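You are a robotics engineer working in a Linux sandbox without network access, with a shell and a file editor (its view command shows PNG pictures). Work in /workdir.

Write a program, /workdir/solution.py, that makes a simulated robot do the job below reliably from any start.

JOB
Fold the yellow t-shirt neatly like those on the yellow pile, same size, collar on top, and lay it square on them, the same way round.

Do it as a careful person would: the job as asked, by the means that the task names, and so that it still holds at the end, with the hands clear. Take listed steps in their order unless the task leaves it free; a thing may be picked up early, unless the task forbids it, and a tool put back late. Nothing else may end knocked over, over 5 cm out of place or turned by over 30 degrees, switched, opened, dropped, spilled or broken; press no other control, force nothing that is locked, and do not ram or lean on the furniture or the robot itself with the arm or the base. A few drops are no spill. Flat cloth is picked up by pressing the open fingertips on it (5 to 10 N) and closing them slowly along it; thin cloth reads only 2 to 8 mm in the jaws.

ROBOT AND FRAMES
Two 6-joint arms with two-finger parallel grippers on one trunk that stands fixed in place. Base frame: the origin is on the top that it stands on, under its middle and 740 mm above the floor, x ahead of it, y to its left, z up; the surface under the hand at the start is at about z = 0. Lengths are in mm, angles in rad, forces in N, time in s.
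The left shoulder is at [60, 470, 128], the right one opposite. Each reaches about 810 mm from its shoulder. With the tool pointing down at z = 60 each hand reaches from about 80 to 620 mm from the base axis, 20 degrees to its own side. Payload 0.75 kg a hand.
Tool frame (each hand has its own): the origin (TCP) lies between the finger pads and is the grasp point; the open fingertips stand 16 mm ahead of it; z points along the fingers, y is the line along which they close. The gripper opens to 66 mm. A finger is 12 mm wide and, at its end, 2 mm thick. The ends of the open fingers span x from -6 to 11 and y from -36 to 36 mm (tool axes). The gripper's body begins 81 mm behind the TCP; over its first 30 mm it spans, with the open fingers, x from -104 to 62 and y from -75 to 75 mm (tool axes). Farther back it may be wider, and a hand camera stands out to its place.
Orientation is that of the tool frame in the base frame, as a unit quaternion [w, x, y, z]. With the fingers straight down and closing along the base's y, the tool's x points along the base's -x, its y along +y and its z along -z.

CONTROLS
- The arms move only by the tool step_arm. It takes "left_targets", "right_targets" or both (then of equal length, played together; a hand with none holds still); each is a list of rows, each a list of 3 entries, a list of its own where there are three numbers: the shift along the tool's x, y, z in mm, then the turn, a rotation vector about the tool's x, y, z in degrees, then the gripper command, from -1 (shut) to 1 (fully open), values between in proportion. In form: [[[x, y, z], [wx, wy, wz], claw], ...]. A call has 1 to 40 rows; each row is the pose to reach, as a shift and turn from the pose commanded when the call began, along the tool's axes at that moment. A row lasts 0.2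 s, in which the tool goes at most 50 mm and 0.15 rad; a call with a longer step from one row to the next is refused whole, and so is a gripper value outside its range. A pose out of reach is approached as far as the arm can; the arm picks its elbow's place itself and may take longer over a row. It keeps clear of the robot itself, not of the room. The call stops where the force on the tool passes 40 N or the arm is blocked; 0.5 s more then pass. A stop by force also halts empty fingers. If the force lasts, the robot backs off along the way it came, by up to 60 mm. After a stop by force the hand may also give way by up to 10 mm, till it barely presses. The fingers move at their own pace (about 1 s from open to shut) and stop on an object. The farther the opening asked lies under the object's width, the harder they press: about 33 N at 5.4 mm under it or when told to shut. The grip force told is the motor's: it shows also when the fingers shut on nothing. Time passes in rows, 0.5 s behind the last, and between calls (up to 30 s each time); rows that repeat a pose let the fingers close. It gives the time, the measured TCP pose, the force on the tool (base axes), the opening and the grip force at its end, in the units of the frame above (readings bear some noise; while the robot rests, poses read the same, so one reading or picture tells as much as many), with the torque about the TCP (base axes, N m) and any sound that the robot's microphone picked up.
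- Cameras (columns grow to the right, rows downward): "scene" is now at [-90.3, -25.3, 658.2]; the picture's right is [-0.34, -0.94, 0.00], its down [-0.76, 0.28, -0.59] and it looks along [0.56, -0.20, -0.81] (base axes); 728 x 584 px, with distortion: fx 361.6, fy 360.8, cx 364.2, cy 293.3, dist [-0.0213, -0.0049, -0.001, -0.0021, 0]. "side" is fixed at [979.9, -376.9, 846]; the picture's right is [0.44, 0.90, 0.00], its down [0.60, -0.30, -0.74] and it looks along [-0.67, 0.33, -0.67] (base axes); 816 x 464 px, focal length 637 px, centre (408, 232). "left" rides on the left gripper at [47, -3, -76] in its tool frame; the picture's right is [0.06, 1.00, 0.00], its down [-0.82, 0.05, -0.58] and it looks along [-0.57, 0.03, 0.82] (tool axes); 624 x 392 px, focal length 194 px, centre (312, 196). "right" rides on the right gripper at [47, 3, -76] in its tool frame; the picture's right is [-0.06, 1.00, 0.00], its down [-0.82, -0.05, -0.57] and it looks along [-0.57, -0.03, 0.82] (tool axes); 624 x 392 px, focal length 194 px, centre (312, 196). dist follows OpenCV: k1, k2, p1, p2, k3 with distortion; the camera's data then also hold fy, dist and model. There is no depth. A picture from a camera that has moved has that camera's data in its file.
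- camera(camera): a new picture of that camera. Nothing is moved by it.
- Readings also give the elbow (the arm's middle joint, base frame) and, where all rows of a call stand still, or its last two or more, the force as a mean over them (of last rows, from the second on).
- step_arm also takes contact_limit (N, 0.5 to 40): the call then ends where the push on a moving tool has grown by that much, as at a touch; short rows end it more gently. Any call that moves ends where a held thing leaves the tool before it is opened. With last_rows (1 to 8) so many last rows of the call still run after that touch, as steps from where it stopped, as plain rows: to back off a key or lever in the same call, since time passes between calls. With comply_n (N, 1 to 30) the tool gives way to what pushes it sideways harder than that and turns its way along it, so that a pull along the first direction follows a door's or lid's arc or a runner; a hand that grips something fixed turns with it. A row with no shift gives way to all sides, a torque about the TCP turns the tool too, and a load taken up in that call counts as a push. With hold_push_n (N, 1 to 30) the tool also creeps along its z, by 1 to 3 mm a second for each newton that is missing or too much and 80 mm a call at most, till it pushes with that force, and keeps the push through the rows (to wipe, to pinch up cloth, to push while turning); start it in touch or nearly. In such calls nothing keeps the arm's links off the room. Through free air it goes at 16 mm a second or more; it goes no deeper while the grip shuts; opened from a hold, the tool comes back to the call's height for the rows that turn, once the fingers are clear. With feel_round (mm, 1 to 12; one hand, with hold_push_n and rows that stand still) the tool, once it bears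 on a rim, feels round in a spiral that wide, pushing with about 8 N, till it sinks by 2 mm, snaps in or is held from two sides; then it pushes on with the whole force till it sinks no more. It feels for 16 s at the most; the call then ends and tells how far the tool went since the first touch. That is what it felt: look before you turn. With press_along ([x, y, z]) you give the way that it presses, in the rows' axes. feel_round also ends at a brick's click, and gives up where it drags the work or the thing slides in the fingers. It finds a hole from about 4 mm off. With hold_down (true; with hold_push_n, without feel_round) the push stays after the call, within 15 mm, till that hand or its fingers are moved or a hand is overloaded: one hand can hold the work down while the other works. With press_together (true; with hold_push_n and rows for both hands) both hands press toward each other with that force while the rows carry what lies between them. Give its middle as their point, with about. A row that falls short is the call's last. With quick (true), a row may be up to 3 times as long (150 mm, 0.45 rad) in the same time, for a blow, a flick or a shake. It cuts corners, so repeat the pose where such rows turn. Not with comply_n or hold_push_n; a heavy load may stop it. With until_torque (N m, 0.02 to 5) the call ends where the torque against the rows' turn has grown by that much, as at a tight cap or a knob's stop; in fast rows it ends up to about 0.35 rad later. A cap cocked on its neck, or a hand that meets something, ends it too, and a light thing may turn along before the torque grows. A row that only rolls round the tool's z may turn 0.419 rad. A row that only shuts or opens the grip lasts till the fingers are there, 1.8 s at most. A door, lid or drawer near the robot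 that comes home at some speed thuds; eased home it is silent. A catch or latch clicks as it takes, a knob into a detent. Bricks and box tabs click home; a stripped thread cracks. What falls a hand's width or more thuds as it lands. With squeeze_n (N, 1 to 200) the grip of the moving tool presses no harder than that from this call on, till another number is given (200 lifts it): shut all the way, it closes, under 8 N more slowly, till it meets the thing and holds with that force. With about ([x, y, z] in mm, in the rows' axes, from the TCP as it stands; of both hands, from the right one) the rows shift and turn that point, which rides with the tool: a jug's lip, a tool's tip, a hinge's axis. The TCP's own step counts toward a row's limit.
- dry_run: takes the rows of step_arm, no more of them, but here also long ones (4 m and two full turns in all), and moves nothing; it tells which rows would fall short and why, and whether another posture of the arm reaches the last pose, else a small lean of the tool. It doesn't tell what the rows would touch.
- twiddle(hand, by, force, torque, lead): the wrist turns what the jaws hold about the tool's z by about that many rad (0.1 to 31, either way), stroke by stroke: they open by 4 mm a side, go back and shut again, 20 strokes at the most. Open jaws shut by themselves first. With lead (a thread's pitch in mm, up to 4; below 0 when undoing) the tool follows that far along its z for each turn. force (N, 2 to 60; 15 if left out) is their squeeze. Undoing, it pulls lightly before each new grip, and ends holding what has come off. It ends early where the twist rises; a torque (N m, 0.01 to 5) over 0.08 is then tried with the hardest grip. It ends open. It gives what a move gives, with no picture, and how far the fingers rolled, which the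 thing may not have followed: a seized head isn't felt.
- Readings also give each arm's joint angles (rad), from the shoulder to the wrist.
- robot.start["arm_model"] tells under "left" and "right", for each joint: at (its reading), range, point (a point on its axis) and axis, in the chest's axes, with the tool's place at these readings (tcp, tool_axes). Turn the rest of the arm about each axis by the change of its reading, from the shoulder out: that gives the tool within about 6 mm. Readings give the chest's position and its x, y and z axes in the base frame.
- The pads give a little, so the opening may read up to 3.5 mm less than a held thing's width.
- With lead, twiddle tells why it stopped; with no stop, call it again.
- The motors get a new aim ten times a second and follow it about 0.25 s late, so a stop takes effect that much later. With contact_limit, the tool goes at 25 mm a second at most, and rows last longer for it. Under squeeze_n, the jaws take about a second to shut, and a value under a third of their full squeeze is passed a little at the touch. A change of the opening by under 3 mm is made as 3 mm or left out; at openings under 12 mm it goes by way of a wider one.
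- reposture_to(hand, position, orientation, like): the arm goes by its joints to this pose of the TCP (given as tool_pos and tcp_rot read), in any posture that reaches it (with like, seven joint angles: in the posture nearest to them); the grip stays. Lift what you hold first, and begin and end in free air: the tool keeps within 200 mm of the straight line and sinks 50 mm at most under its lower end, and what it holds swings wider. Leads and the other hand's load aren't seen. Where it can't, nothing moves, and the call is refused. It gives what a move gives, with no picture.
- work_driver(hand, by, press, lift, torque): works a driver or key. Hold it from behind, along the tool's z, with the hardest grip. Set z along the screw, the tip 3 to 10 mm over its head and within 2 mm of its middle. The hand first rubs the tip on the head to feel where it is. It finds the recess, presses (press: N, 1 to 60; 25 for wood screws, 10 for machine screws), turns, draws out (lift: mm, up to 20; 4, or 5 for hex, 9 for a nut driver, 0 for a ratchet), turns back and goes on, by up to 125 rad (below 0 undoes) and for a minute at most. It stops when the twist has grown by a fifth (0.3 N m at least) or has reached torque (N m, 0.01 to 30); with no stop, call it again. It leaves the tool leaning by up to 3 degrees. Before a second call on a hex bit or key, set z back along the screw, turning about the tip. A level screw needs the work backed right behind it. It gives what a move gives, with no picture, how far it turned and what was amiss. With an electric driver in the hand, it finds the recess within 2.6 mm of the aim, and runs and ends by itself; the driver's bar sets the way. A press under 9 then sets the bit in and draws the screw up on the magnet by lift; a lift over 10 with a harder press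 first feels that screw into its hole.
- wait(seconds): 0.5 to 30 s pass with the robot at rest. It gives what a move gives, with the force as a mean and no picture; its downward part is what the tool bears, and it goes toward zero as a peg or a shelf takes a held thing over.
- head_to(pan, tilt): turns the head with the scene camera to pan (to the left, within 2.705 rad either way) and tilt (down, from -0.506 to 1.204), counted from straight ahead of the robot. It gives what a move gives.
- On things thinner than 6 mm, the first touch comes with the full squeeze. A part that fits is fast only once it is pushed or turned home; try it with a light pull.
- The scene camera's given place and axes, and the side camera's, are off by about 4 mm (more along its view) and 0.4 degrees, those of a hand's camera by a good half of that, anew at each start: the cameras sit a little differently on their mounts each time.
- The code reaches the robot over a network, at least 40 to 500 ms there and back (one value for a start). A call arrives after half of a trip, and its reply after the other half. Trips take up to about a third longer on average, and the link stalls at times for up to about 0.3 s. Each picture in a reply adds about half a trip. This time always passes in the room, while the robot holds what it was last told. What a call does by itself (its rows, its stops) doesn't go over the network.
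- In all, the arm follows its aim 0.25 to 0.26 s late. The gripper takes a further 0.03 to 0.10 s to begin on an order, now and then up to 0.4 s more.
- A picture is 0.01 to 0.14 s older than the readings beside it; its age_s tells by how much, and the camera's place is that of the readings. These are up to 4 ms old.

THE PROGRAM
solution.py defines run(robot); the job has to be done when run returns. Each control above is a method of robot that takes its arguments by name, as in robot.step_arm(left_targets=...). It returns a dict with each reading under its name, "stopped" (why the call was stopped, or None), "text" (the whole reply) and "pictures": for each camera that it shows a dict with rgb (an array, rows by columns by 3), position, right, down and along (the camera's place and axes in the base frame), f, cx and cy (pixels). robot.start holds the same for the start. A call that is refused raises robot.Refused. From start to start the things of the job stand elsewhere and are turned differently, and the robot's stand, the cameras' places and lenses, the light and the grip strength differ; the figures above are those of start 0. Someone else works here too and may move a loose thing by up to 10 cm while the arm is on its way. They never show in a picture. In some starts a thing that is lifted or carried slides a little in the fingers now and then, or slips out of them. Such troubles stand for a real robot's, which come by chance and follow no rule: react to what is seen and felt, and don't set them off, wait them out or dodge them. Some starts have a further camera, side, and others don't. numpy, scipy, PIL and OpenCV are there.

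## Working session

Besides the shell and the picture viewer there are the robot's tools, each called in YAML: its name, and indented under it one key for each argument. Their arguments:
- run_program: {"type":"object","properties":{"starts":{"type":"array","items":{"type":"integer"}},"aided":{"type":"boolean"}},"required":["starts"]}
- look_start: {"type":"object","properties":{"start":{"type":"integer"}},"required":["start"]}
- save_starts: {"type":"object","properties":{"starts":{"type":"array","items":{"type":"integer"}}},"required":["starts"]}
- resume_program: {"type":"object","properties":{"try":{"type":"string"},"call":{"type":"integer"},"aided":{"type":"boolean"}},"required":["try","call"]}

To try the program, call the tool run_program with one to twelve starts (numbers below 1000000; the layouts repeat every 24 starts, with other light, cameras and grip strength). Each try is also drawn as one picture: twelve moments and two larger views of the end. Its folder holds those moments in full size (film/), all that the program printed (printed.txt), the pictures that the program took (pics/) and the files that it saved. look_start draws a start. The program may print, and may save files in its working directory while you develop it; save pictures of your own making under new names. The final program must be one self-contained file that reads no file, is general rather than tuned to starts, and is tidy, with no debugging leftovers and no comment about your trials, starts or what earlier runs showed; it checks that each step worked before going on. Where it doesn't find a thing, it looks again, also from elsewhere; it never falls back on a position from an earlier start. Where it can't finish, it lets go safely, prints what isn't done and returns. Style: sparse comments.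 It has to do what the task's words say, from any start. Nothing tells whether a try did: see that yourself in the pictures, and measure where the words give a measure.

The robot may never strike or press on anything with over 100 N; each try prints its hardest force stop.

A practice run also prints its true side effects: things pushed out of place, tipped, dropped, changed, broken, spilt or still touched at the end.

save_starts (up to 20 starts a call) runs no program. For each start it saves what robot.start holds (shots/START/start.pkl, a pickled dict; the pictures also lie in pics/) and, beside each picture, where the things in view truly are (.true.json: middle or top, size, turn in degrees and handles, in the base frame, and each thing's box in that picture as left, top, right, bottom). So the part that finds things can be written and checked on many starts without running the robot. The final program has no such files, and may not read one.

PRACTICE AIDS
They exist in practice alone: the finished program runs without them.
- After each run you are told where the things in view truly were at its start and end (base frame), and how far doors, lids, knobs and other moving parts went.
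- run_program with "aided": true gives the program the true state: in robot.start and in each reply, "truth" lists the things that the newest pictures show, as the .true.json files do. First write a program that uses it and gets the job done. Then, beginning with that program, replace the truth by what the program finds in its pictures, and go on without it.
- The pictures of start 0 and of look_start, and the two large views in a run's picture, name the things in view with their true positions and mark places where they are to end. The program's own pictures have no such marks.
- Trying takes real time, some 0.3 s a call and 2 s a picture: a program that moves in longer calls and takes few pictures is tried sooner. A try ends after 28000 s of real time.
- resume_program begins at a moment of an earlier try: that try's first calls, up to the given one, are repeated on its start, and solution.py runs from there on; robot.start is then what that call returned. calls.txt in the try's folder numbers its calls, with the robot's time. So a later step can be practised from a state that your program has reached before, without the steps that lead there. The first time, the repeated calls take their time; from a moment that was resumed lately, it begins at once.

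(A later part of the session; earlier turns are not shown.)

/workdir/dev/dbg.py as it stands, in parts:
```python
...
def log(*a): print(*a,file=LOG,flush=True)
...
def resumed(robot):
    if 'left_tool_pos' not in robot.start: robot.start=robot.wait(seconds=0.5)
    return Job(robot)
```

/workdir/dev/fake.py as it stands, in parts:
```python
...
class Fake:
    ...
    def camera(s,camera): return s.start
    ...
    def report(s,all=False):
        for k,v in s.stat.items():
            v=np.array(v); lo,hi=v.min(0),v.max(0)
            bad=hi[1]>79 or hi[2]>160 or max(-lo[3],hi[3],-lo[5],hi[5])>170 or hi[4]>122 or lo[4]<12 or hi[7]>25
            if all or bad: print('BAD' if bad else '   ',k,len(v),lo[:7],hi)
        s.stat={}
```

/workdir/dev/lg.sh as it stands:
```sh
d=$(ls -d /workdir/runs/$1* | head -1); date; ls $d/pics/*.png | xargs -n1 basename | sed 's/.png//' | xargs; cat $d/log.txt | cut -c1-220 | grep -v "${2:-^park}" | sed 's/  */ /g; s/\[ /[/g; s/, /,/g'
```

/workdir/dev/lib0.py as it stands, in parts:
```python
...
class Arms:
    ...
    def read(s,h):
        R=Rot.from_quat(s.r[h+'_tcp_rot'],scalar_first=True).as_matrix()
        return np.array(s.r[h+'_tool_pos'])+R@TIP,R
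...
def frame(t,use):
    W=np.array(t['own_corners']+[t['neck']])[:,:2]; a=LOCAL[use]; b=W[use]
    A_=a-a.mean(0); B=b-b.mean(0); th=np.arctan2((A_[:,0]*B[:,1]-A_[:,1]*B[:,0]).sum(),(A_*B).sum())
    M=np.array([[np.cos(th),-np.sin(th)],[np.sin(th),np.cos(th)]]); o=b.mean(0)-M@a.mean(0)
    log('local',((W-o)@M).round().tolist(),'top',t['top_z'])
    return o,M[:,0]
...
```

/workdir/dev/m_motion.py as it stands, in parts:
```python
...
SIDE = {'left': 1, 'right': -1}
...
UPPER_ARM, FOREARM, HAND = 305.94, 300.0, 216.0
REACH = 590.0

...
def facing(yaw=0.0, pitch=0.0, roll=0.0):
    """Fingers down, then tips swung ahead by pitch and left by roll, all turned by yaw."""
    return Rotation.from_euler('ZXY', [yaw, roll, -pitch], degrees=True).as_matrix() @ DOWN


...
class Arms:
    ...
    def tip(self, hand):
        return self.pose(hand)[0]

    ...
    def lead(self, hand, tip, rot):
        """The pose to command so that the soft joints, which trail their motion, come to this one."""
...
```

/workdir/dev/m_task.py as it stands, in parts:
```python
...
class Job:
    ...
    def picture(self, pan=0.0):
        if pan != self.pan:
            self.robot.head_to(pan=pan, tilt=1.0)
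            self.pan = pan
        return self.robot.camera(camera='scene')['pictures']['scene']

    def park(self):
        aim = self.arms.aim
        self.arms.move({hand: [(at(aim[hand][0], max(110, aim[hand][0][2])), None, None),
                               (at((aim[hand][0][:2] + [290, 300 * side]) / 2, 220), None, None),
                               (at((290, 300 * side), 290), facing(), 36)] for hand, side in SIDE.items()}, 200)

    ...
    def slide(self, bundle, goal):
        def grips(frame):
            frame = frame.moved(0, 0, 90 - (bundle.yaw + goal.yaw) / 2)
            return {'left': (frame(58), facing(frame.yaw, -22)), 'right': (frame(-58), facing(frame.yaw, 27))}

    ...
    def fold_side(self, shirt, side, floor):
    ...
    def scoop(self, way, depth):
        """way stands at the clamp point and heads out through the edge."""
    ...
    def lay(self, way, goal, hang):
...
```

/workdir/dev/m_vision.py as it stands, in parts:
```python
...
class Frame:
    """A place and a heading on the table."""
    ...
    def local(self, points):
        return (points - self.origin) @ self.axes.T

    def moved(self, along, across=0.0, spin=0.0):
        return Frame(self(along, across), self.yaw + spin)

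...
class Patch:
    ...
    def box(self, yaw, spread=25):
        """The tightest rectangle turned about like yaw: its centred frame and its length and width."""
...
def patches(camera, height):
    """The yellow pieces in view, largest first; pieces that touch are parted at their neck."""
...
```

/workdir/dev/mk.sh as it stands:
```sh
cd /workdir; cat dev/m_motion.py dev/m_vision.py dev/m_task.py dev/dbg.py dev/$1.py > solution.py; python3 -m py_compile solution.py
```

View /workdir/tmp/a.png

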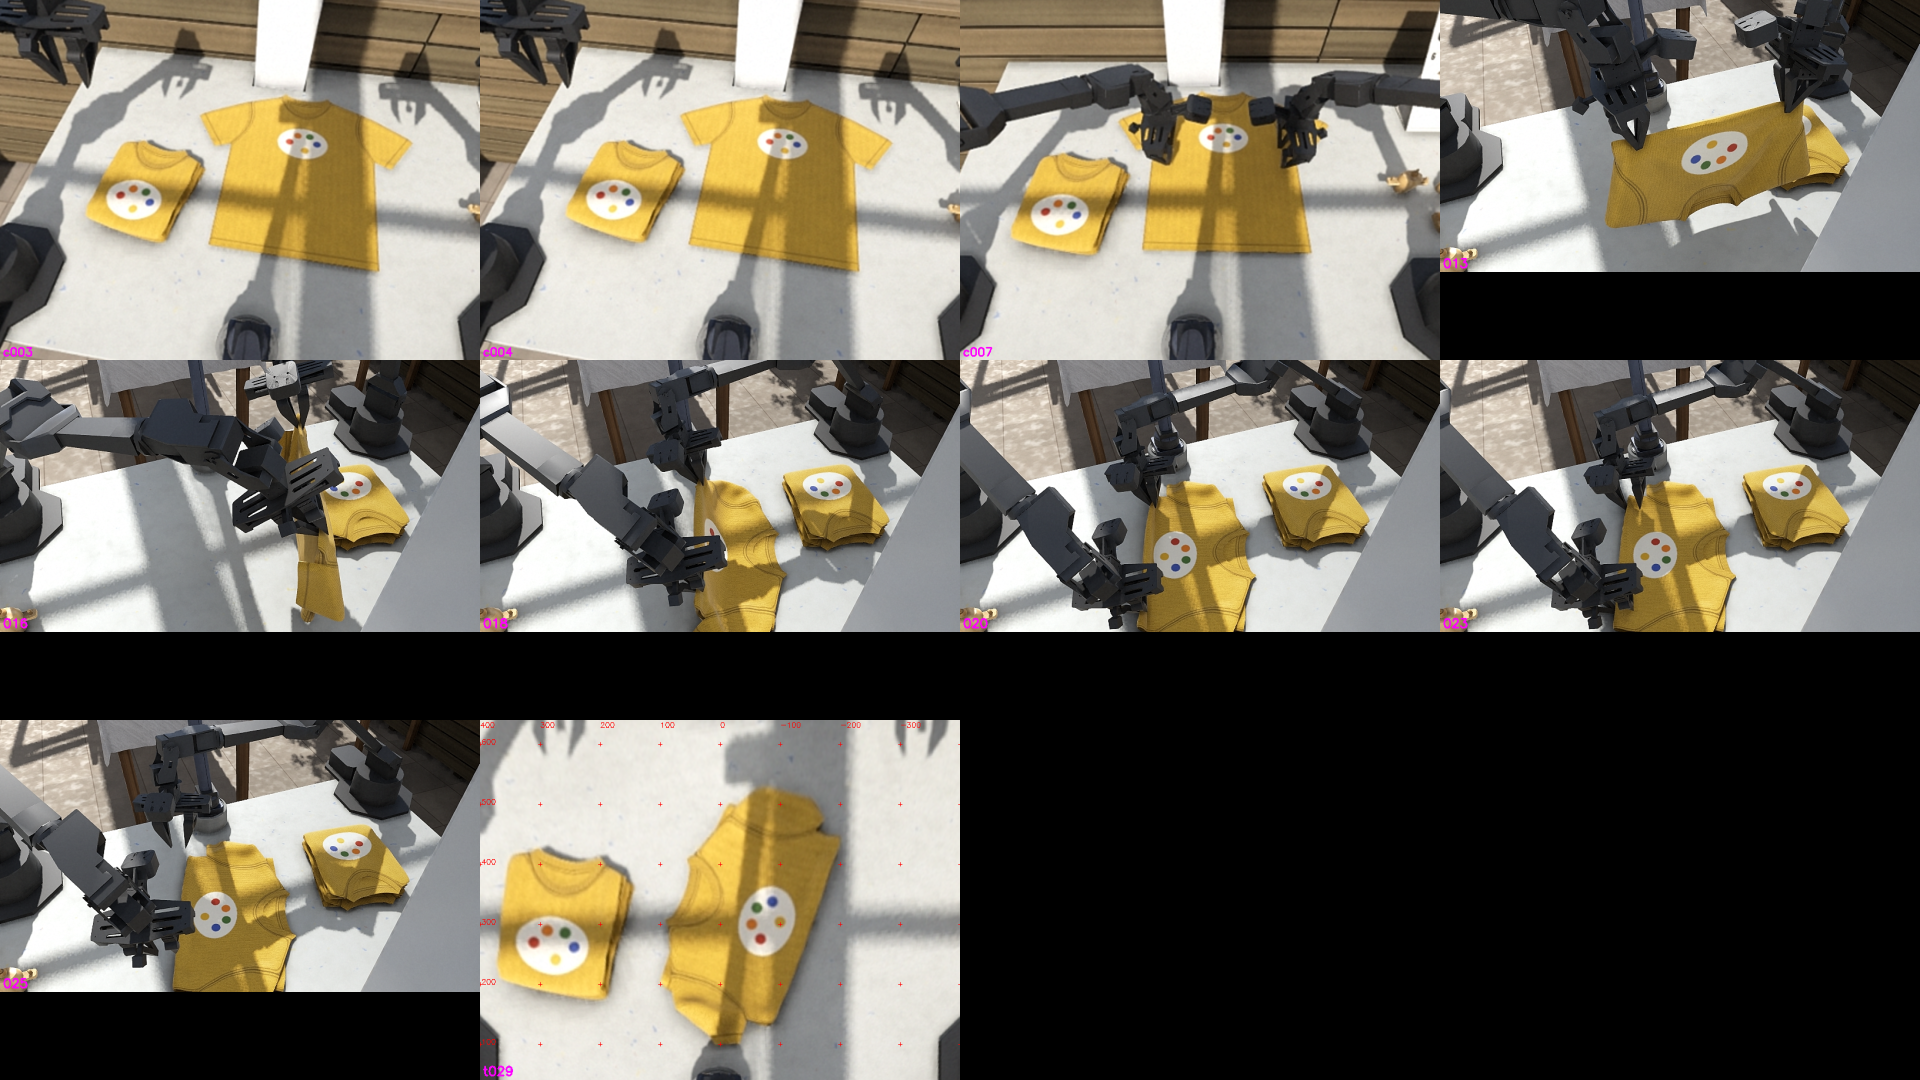

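```bash
cd /workdir && tail -5 runs/012_start4/calls.txt | cut -c1-150
python3 - <<'E'
p='/workdir/dev/m_task.py'; s=open(p).read()
s=s.replace("""{'left': (frame(58), facing(frame.yaw, -22)), 'right': (frame(-58), facing(frame.yaw, 27))}""","""{'left': (frame(65), facing(frame.yaw - 180, 35)), 'right': (frame(-65), facing(frame.yaw, 18))}""")
open(p,'w').write(s)
p='/workdir/dev/dbg.py'; s=open(p).read()
s=s.replace("    return Job(robot)\n","""    J=Job(robot); A=J.arms
    for h,k in SIDE.items():
        p=np.array([290,300.*k,290])
        if np.linalg.norm(A.tip(h)-p)<25:
            A.aim[h]=(p,facing(),A.aim[h][2]); A.sense[h]=np.array([0,0,-1.]); A.sent[h]=A.lead(h,p,facing())
    return J
""")
open(p,'w').write(s)
E
sed -i 's/^REACH = 590.0/REACH = 578.0/' dev/m_motion.py
cat > dev/f4.py <<'E'
def prof(s,p,us):
    L=s.local(p.points); return [(u,int(L[abs(L[:,0]-u)<8,1].min(initial=0)),int(L[abs(L[:,0]-u)<8,1].max(initial=0))) for u in us],'u',[(v,int(L[abs(L[:,1]-v)<8,0].min(initial=999)),int(L[abs(L[:,1]-v)<8,0].max(initial=0))) for v in (-70,0,70)]
def byfold(p,yaw):
    f=Frame(p.motif,yaw); L=f.local(p.edge); L=L[(L[:,0]<-50)&(L[:,1]>-140)&(L[:,1]<min(140,L[:,1].max()-35))]
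    return Frame(p.motif,yaw-np.degrees(np.polyfit(L[:,1],L[:,0],1)[0])).moved(-294)
def run(robot):
    CAMS.update(fold_side=['side'],fold_hem=['side'],scoop=['left'],lay=['side'])
    J=resumed(robot)
    def see(z=3): return patches(J.picture(0.15),z)
    P=Frame((288.8,258.1),-9)
    def mine(z=3): return max(see(z),key=lambda p:np.linalg.norm(p.middle-P.origin))
    p=mine(8); s=byfold(p,70); log('half',s,prof(s,p,(235,300,390)))
    J.fold_side(s,1,0)
    p=mine(10); s=byfold(p,70); log('third',s,prof(s,p,(235,300,390)))
    if s.local(p.points)[:,1].max()>125: return
    J.fold_side(s,-1,6)
    p=mine(15); b,sz=p.box(70); log('bundle',b,sz,b.local(p.motif),prof(b,p,(-90,0,80))); robot.camera(camera='side')
    if sz[1]>220: return
    J.slide(b,Frame((310,-120),5))
    p=mine(15); b,sz=p.box(5); log('bundle',b,sz,b.local(p.motif),prof(b,p,(-90,0,80)))
    if sz[1]>220: return
    J.scoop(b.moved(0,sz[1]/2-78,75),80)
    J.lay(b.moved(0,sz[1]/2-78,75),P.moved(0,sz[1]/2-78,75),110)
    J.picture(0.15); robot.camera(camera='side')
E
cd dev && python3 - <<'E'
from fake import *
R=Fake(); J=Job(R); J.park()
b=Frame((310,-120),5)
J.slide(Frame((316,-36),70),b); R.report(1)
E
bash mk.sh f4
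```

```text
21 31.9 s step_arm
22 31.9 s camera
23 38.7 s step_arm
24 39.9 s head_to
25 39.9 s camera
    ('park', 'left') 35 [-53.  -2.  35. -36.  68. -53. 450.] [-36.  59.  84.   0. 104.  88. 579.  11.   1.]
    ('park', 'right') 35 [ 36.  -9.  62.  -0.  33. -15. 318.] [ 53.  18. 117.   5. 104.  50. 520.   8.   1.]
BAD ('slide', 'left') 33 [-66.  -2.  46. -43.  11. -36. 380.] [-39.  63. 102.  26. 100.  86. 558.  29.   0.]
    ('slide', 'right') 33 [ 37.  -1.  72.   1.  25. -89. 305.] [ 53.  42. 120.  22. 101.  31. 490.  13.   0.]
```

```bash
cd /workdir && sed -i "s/frame(65), facing(frame.yaw - 180, 35)/frame(72), facing(frame.yaw - 180, 28)/; s/frame(-65), facing(frame.yaw, 18)/frame(-72), facing(frame.yaw, 22)/" dev/m_task.py && bash dev/mk.sh f4
```

```text
(no output)
```

resume_program:
  try: "012_start4"
  call: 23
  aided: true

```text
start 4: the program ran to its end; ended at 94 s after 42 calls; force stops 0; side effects: none; picture: runs/013_start4/film.png
truly, at the start (base frame, mm): yellow t-shirt middle [409.0, -70.0, 2.0], its own corners (two of the hem, then the upper outer ends) [[181.0, 100.0, 2.0], [175.0, -232.0, 2.0], [519.0, -324.0, 3.0], [528.0, 180.0, 3.0]], the middle of its top edge [612.0, -74.0, 2.0], 100% lying open; folded yellow t-shirt middle [283.0, 255.0, 31.0], turned -99.0 degrees; folded yellow t-shirt middle [291.0, 241.0, 10.0], turned -102.0 degrees; wooden chest middle [324.0, -455.0, 39.0], turned -90.0 degrees; wooden foot middle [239.0, -510.0, 17.0], turned -90.0 degrees
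truly, at the end (base frame, mm): yellow t-shirt middle [298.0, -51.0, 11.0], its own corners (two of the hem, then the upper outer ends) [[269.0, 53.0, 2.0], [402.0, 16.0, 1.0], [324.0, -23.0, 1.0], [288.0, -47.0, 1.0]], the middle of its top edge [340.0, 54.0, 4.0], 34% lying open; folded yellow t-shirt middle [283.0, 255.0, 31.0], turned -99.0 degrees; folded yellow t-shirt middle [291.0, 241.0, 10.0], turned -102.0 degrees; wooden chest middle [324.0, -455.0, 39.0], turned -90.0 degrees; wooden foot middle [239.0, -510.0, 17.0], turned -90.0 degrees; wooden pelvis middle [325.0, -560.0, 27.0], turned -90.0 degrees; wooden foot middle [239.0, -570.0, 17.0], turned -90.0 degrees
```

```bash
cd /workdir && bash dev/lg.sh 013
```

```text
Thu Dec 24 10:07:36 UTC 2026
031_scene 034_scene 040_side 042_side 044_side 047_side 049_side 053_scene 056_scene 063_side 065_side 068_side 070_side 072_side 076_scene 077_side
half <[203.8 -353.7] 70.1> ([(235,-168,162),(300,-212,219),(390,-197,187)],'u',[(-70,222,441),(0,222,436),(70,222,442)])
touch t43.3 w170 | l [250 39 22] e[2 -4 7] F[1 -2 5] op 52.2 0 | r [202 -92 22] e[-1 -1 4] F[1 2 5] op 52.5 0 
 T [[195,96,2],[495,-18,3],[474,-87,1],[147,20,1],[347,58,5]] 27.0
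press t45.7 w177 | l [250 39 -6] e[1 -2 10] F[2 -4 11] op 52.2 0 | r [202 -92 -6] e[1 3 12] F[0 0 16] op 52.5 0 
press t46.4 w183 | l [250 39 -15] e[2 -5 19] F[1 0 18] op 52.5 1 
pinch t49.0 w203 | l [250 39 -15] e[3 -7 18] F[3 -5 17] op 6.1 22 | r [202 -92 -6] e[1 4 12] F[0 -1 12] op 6.7 20 
 T [[219,86,2],[475,-25,5],[456,-98,1],[146,15,1],[328,57,5]] 28.0
fold_side t51.7 w225 | l [391 -12 162] e[-1 -2 9] F[-14 16 -8] op 5.8 21 | r [343 -143 162] e[-3 2 0] F[0 2 -9] op 6.4 19 
 T [[400,21,106],[479,-22,2],[455,-97,1],[348,-50,32],[417,31,116]] 193.0
fold_side t53.6 w242 | l [306 19 105] e[-2 -1 3] F[8 -17 0] op 5.8 21 | r [258 -113 105] e[0 0 3] F[1 4 7] op 6.4 18 
 T [[315,51,41],[477,-21,2],[455,-97,1],[301,-48,1],[352,56,61]] 129.0
fold_side t56.1 w262 | l [217 51 12] e[0 -1 8] F[2 -11 -2] op 5.8 22 | r [169 -80 12] e[2 -1 5] F[2 -7 5] op 6.4 18 
 T [[273,60,2],[440,3,4],[438,-83,1],[290,-42,1],[290,79,14]] 40.0
fold_side t57.8 w279 | l [217 51 12] e[0 -1 8] F[0 1 -1] op 29.9 0 | r [169 -80 12] e[2 -1 5] F[1 0 0] op 30.2 0 
 T [[269,56,1],[440,3,4],[438,-82,1],[288,-43,1],[289,78,12]] 38.0
fold_side t59.3 w290 | l [195 59 80] e[4 0 3] F[0 0 -8] op 29.9 0 | r [147 -73 80] e[2 1 -3] F[0 0 -10] op 30.4 0 
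third <[150.9 -333.4] 69.8> ([(235,-160,108),(300,-214,97),(390,-186,84)],'u',[(-70,223,435),(0,222,435),(70,225,440)])
touch t67.8 w303 | l [369 -3 22] e[6 1 9] F[2 -2 5] op 54.5 0 | r [321 -135 22] e[-2 2 2] F[2 1 6] op 52.5 0 
press t70.2 w313 | l [369 -3 -6] e[4 1 11] F[4 -2 6] op 54.5 0 | r [321 -135 -6] e[1 5 12] F[0 -1 18] op 52.5 0 
press t71.6 w326 | l [369 -3 -16] e[5 -3 19] F[4 -2 14] op 53.4 0 
press t72.3 w332 | l [369 -3 -21] e[6 -4 24] F[8 -6 18] op 53.9 1 
 T [[268,55,1],[440,1,2],[437,-82,1],[287,-45,1],[291,74,8]] 42.0
pinch t78.7 w401 | l [369 -3 -21] e[3 -6 24] F[-3 2 13] op 6.4 15 | r [321 -135 -6] e[1 7 12] F[-2 0 15] op 8.7 11 
 T [[270,53,2],[420,6,2],[435,-83,1],[287,-45,1],[311,65,4]] 37.0
fold_side t81.4 w431 | l [228 48 168] e[3 -1 4] F[9 -15 1] op 6.4 14 | r [180 -83 168] e[1 0 -4] F[1 2 -9] op 8.1 10 
 T [[269,54,2],[250,74,136],[234,24,56],[286,-46,3],[239,94,92]] 198.0
fold_side t83.3 w451 | l [313 17 111] e[1 -1 8] F[-15 18 -6] op 6.4 14 | r [264 -114 111] e[-1 -2 3] F[-2 0 5] op 8.1 9 
 T [[269,53,2],[330,44,83],[317,-12,5],[286,-47,2],[301,69,43]] 144.0
fold_side t85.5 w477 | l [402 -15 18] e[2 1 10] F[-18 17 1] op 6.4 14 | r [354 -147 18] e[-1 2 4] F[-12 -7 3] op 8.1 10 
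 T [[270,53,2],[399,18,1],[324,-23,1],[288,-47,1],[340,54,5]] 52.0
fold_side t86.6 w489 | l [402 -15 18] e[5 0 9] F[-18 18 -1] op 29.9 0 | r [354 -147 18] e[1 3 4] F[-12 -6 1] op 30.4 0 
fold_side t88.1 w502 | l [423 -23 86] e[2 -3 10] F[22 -22 1] op 29.9 0 | r [375 -155 86] e[0 2 1] F[14 8 -1] op 30.4 0 
bundle <[305.3 -43.5] 69.5> [208.3 239. ] [-35.4 -9.4] ([(-90,-117,129),(0,-120,120),(80,-123,112)],'u',[(-70,-101,110),(0,-106,102),(70,-105,106)])
```

```bash
cd /workdir; ls dev runs; wc -l dev/*.py
```

```text
dev:
all.sh
dbg.py
e2.py
e3.py
e4.py
e5.py
e6.py
e7.py
f1.py
f2.py
f3.py
f4.py
fake.py
lg.sh
lib0.py
m_motion.py
m_task.py
m_vision.py
mk.sh
old_task_sidesfirst.py
sh.py
tv.py
vis.py
xp.py
zm.py

runs:
002_start3
003_start1
003_start3
004_start3
005_start3
006_start1
007_start1
008_start1
009_start1
010_start1
011_start2
012_start4
013_start4
   40 dev/dbg.py
   19 dev/e2.py
   19 dev/e3.py
   23 dev/e4.py
   22 dev/e5.py
   13 dev/e6.py
   34 dev/e7.py
   23 dev/f1.py
   24 dev/f2.py
   24 dev/f3.py
   24 dev/f4.py
   30 dev/fake.py
  116 dev/lib0.py
  156 dev/m_motion.py
  134 dev/m_task.py
  109 dev/m_vision.py
  141 dev/old_task_sidesfirst.py
   12 dev/sh.py
   10 dev/tv.py
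   32 dev/vis.py
   31 dev/xp.py
   15 dev/zm.py
 1051 total
```

```bash
cd /workdir/dev; cat m_motion.py m_task.py
```

```text
import cv2
import numpy as np
from scipy import ndimage, optimize
from scipy.spatial.transform import Rotation

SIDE = {'left': 1, 'right': -1}
DOWN = np.diag([-1.0, 1.0, -1.0])
TIP = 16.0
UPPER_ARM, FOREARM, HAND = 305.94, 300.0, 216.0
REACH = 578.0


class Trouble(Exception):
    """A step did not work."""


def unit(degrees):
    return np.array([np.cos(np.radians(degrees)), np.sin(np.radians(degrees))])


def heading(vector):
    return float(np.degrees(np.arctan2(vector[1], vector[0])))


def at(xy, z):
    return np.array([xy[0], xy[1], z], float)


def turn(axis, degrees):
    return Rotation.from_rotvec(np.asarray(axis) / np.linalg.norm(axis) * degrees, degrees=True).as_matrix()


def facing(yaw=0.0, pitch=0.0, roll=0.0):
    """Fingers down, then tips swung ahead by pitch and left by roll, all turned by yaw."""
    return Rotation.from_euler('ZXY', [yaw, roll, -pitch], degrees=True).as_matrix() @ DOWN


def shoulder(hand):
    return np.array([60.0, 470.0 * SIDE[hand], 128.0])


def wrist(hand, tip, rot):
    return tip - HAND * rot[:, 2] - shoulder(hand)


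def leaned(hand, tip, rot):
    """The orientation nearest to rot in which the arm reaches tip."""
    for _ in range(60):
        arm = wrist(hand, tip, rot)
        over = np.linalg.norm(arm) - REACH
        if over <= 0:
            break
        rot = turn(np.cross(rot[:, 2], arm), min(1.2, 0.3 * over + 0.03)) @ rot
    return rot


def arm_angles(arm):
    """Waist, shoulder and elbow angles for a wrist at this offset from the shoulder."""
    elbow = np.arccos(np.clip((arm @ arm - UPPER_ARM ** 2 - FOREARM ** 2) / (2 * UPPER_ARM * FOREARM), -1, 1))
    inner = np.arctan2(FOREARM * np.sin(elbow), UPPER_ARM + FOREARM * np.cos(elbow))
    return np.array([np.arctan2(arm[1], arm[0]), np.arctan2(np.hypot(*arm[:2]), arm[2]) - inner, elbow])


def forearm(angles):
    upper = Rotation.from_euler('ZY', angles[:2]).as_matrix()
    lower = Rotation.from_euler('ZY', [angles[0], angles[1] + angles[2]]).as_matrix()
    return UPPER_ARM * upper[:, 2] + FOREARM * lower[:, 2], lower


class Arms:
    """Moves the fingertips through base-frame waypoints (tip, orientation, opening)."""

    def __init__(self, robot):
        self.robot = robot
        self.reply = robot.start
        self.aim, self.sent, self.sense = {}, {}, {}
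        for hand in SIDE:
            self.adopt(hand, self.opening(hand))

    def adopt(self, hand, opening):
        self.sent[hand] = self.pose(hand)
        self.aim[hand] = (*self.pose(hand), opening)
        self.sense[hand] = np.zeros(3)

    def pose(self, hand):
        rot = Rotation.from_quat(np.roll(self.reply[hand + '_tcp_rot'], -1)).as_matrix()
        return np.array(self.reply[hand + '_tool_pos']) + TIP * rot[:, 2], rot

    def tip(self, hand):
        return self.pose(hand)[0]

    def push(self, hand):
        return self.reply[hand + '_contact_force'][2]

    def opening(self, hand):
        return self.reply[hand + '_opening']

    def lead(self, hand, tip, rot):
        """The pose to command so that the soft joints, which trail their motion, come to this one."""
        arm = wrist(hand, tip, rot)
        angles = arm_angles(arm)
        change = angles - arm_angles(wrist(hand, *self.aim[hand][:2]))
        sense = self.sense[hand] = np.clip(self.sense[hand] + np.clip(change / 0.012, -1, 1), -1, 1)
        load = (np.hypot(*arm[:2]) / 550) ** 2
        ahead = sense * [0.2, 0.45 + 0.7 * load, 0.45] - [0, 0.15 + 0.7 * load, 0]
        (old, old_rot), (new, new_rot) = forearm(angles), forearm(angles + np.radians(ahead))
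        led = new_rot @ old_rot.T @ rot
        return tip + new - old + HAND * (led - rot)[:, 2], led

    def sample(self, ways, speed, rows):
        path = {hand: [] for hand in ways}
        here = {hand: self.aim[hand] for hand in ways}
        for points in zip(*ways.values()):
            there = {hand: [old if new is None else new for old, new in zip(here[hand], point)]
                     for hand, point in zip(ways, points)}
            spin = {hand: Rotation.from_matrix(here[hand][1].T @ there[hand][1]).as_rotvec() for hand in ways}
            count = max(rows, *(int(np.ceil(max(np.linalg.norm(there[hand][0] - here[hand][0]) / (0.2 * speed),
                                                np.linalg.norm(spin[hand]) / 0.125))) for hand in ways))
            for hand in ways:
                (tip0, rot0, gap0), (tip1, _, gap1) = here[hand], there[hand]
                for part in np.arange(1, count + 1) / count:
                    tip = tip0 + part * (tip1 - tip0)
                    rot = rot0 @ Rotation.from_rotvec(part * spin[hand]).as_matrix()
                    path[hand].append((tip, leaned(hand, tip, rot), gap0 + part * (gap1 - gap0)))
            here = there
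        return path

    def move(self, ways, speed=150.0, rows=1):
        """None in a waypoint keeps that entry; each leg takes at least so many rows."""
        path = self.sample(ways, speed, rows)
        for first in range(0, len(next(iter(path.values()))), 40):
            targets = {}
            for hand in ways:
                tip0, rot0 = self.sent[hand]
                targets[hand + '_targets'] = steps = []
                for aim in path[hand][first:first + 40]:
                    tip, rot = self.sent[hand] = self.lead(hand, *aim[:2])
                    self.aim[hand] = aim
                    steps.append([(rot0.T @ (tip - tip0 - TIP * (rot - rot0)[:, 2])).tolist(),
                                  Rotation.from_matrix(rot0.T @ rot).as_rotvec(degrees=True).tolist(),
                                  float(np.clip(aim[2] / 33 - 1, -1, 1))])
            self.play(targets, ways)

    def play(self, targets, hands):
        steps = np.concatenate([np.diff([[[0] * 3] * 2] + [row[:2] for row in rows], axis=0)
                                for rows in targets.values()])
        long_rows = bool((np.linalg.norm(steps, axis=2) > [49.5, 8.5]).any())
        try:
            self.reply = self.robot.step_arm(**targets, **({'quick': True} if long_rows else {}))
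            why = self.reply['stopped'] or next((key for key in self.reply if 'out of reach' in key), None)
        except self.robot.Refused as refusal:
            why = str(refusal)
        if why:
            for hand in hands:
                self.adopt(hand, self.aim[hand][2])
            raise Trouble(f'a move ended early ({why})')


PILE_TOP = 42.0
FOLD_LINE = 91.0
CROSS_FOLD = 214.0
BENCH = Frame((275, -150), 70)
PINCH_GAP = 54.0


class Job:
    def __init__(self, robot):
        self.robot = robot
        self.arms = Arms(robot)
        self.pan = None

    def picture(self, pan=0.0):
        if pan != self.pan:
            self.robot.head_to(pan=pan, tilt=1.0)
            self.pan = pan
        return self.robot.camera(camera='scene')['pictures']['scene']

    def park(self):
        aim = self.arms.aim
        self.arms.move({hand: [(at(aim[hand][0], max(110, aim[hand][0][2])), None, None),
                               (at((aim[hand][0][:2] + [290, 300 * side]) / 2, 220), None, None),
                               (at((290, 300 * side), 290), facing(), 36)] for hand, side in SIDE.items()}, 200)

    def press(self, spots, force):
        arms = self.arms
        rest = {hand: arms.push(hand) for hand in spots}
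        depth = dict.fromkeys(spots, -6.0)
        todo = list(spots)
        for _ in range(7):
            arms.move({hand: [(at(spots[hand], depth[hand]), None, None)] for hand in todo}, 50)
            lack = {hand: force + rest[hand] - arms.push(hand) for hand in spots}
            todo = [hand for hand in spots if lack[hand] > 2 and depth[hand] > -30]
            if not todo:
                break
            for hand in todo:
                depth[hand] -= float(np.clip(1.3 * lack[hand], 2, 10))

    def touch(self, grips, gap, force):
        self.arms.move({hand: [(at(spot, 90), rot, gap), (at(spot, 22), rot, gap)]
                        for hand, (spot, rot) in grips.items()}, 180)
        self.picture()
        self.press({hand: spot for hand, (spot, _) in grips.items()}, force)

    def pinch(self, grips, force):
        self.touch(grips, PINCH_GAP, force)
        self.arms.move({hand: [(None, None, 0)] for hand in grips}, rows=2)

    def slide(self, bundle, goal):
        def grips(frame):
            frame = frame.moved(0, 0, 90 - (bundle.yaw + goal.yaw) / 2)
            return {'left': (frame(72), facing(frame.yaw - 180, 28)), 'right': (frame(-72), facing(frame.yaw, 22))}

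        arms = self.arms
        self.touch(grips(bundle), 40, 7)
        arms.move({hand: [(at(grips(frame)[hand][0], arms.aim[hand][0][2]), grips(frame)[hand][1], None)
                          for frame in (bundle.toward(goal, 0.5), goal)] for hand in SIDE}, 70)
        self.park()

    def carry(self, grips, stations, speed=120.0, gap=None):
        """Takes the hands through (frame, height, tilt) stations; grips places them in each."""
        ways = {}
        for frame, height, tilt in stations:
            for hand, (spot, rot) in grips(frame, tilt).items():
                ways.setdefault(hand, []).append((at(spot, height), rot, gap))
        self.arms.move(ways, speed)

    def fold_hem(self, shirt):
        def grips(frame, tilt=0.0):
            swing = turn(at(frame.axes[1], 0), -tilt)
            return {hand: (frame(0, 122 * side), swing @ facing(frame.yaw - 90 * side, 10)) for hand, side in SIDE.items()}

        line = shirt.moved(CROSS_FOLD)
        top = BENCH.moved(245)
        self.pinch(grips(line), 11)
        self.carry(grips, [(line, 50, 0), (Frame((line.origin + top.origin) / 2, line.yaw), 235, 10)])
        self.carry(grips, [(line.toward(top, 0.7), 240, 15), (top, 225, 20)], 150)
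        self.carry(grips, [(BENCH.moved(215), 180, 20), (BENCH.moved(160), 150, 20), (BENCH.moved(90), 85, 20)])
        self.carry(grips, [(BENCH.moved(25), 12, 20)])
        self.carry(grips, [(BENCH.moved(25), 12, 20)], gap=30)
        self.carry(grips, [(BENCH, 32, 20), (BENCH, 80, 10)])
        self.park()

    def fold_side(self, shirt, side, floor):
        def grips(frame, tilt=0.0):
            return {'left': (frame(385), facing(frame.yaw, -18, -side * tilt)),
                    'right': (frame(245), facing(frame.yaw, 22, -side * tilt))}

        def path(*points):
            return [(line.moved(0, side * out), floor + height, tilt) for out, height, tilt in points]

        line = shirt.moved(0, side * FOLD_LINE)
        self.pinch(grips(line), 13)
        self.carry(grips, path((-8, 40, 0), (-150, 162, 15)))
        self.carry(grips, path((-105, 138, 20), (-60, 105, 20)), 100)
        self.carry(grips, path((-15, 58, 20), (35, 12, 20)), 100)
        self.carry(grips, path((35, 12, 20)), gap=30)
        self.carry(grips, path((58, 32, 20), (58, 80, 10)))
        self.park()

    def scoop(self, way, depth):
        """way stands at the clamp point and heads out through the edge."""
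        arms, hand = self.arms, 'left'
        rot = facing(way.yaw - 90, 0, -55)
        lower = 34 * rot[:, 1] * np.sign(rot[2, 1])
        arms.move({hand: [(at(way(depth + 25), 110) + lower, rot, 66), (at(way(depth + 22), 16) + lower, rot, 66)]}, 180)
        self.picture()
        rest, z = arms.push(hand), 4.0
        while z > -25:
            z -= 4
            arms.move({hand: [(at(way(depth + 22), z) + lower, rot, 66)]}, 50)
            if arms.push(hand) - rest > 2.5:
                break
        arms.move({hand: [(at(way(depth - 25), z) + lower, rot, 66)]}, 50)
        arms.move({hand: [(at(way(0), z) + lower, rot, 66)]}, 50)
        arms.move({hand: [(at(way(0), 14), rot, 0)]}, 50, rows=6)
        arms.move({hand: [(None, None, 0)]})

    def lay(self, way, goal, hang):
        def grips(frame, tilt):
            return {'left': (frame.origin, facing(frame.yaw - 90, 0, -tilt))}

        clear = hang + PILE_TOP + 45
        self.carry(grips, [(way.moved(-0.15 * hang), 0.5 * hang, 40), (way.moved(-0.6 * hang), clear, 5)])
        self.carry(grips, [(goal.moved(-hang - 35), clear, 5)], 130)
        self.carry(grips, [(goal.moved(-hang - 15), PILE_TOP + hang + 10, 15),
                           (goal.moved(-0.55 * hang), PILE_TOP + 0.7 * hang, 40)], 100)
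        self.carry(grips, [(goal, PILE_TOP + 14, 52)], 100)
        self.carry(grips, [(goal, PILE_TOP + 20, 52)], gap=30)
        self.carry(grips, [(goal.moved(100), PILE_TOP + 20, 38), (goal.moved(110), PILE_TOP + 100, 20)], 100)
        self.park()
```

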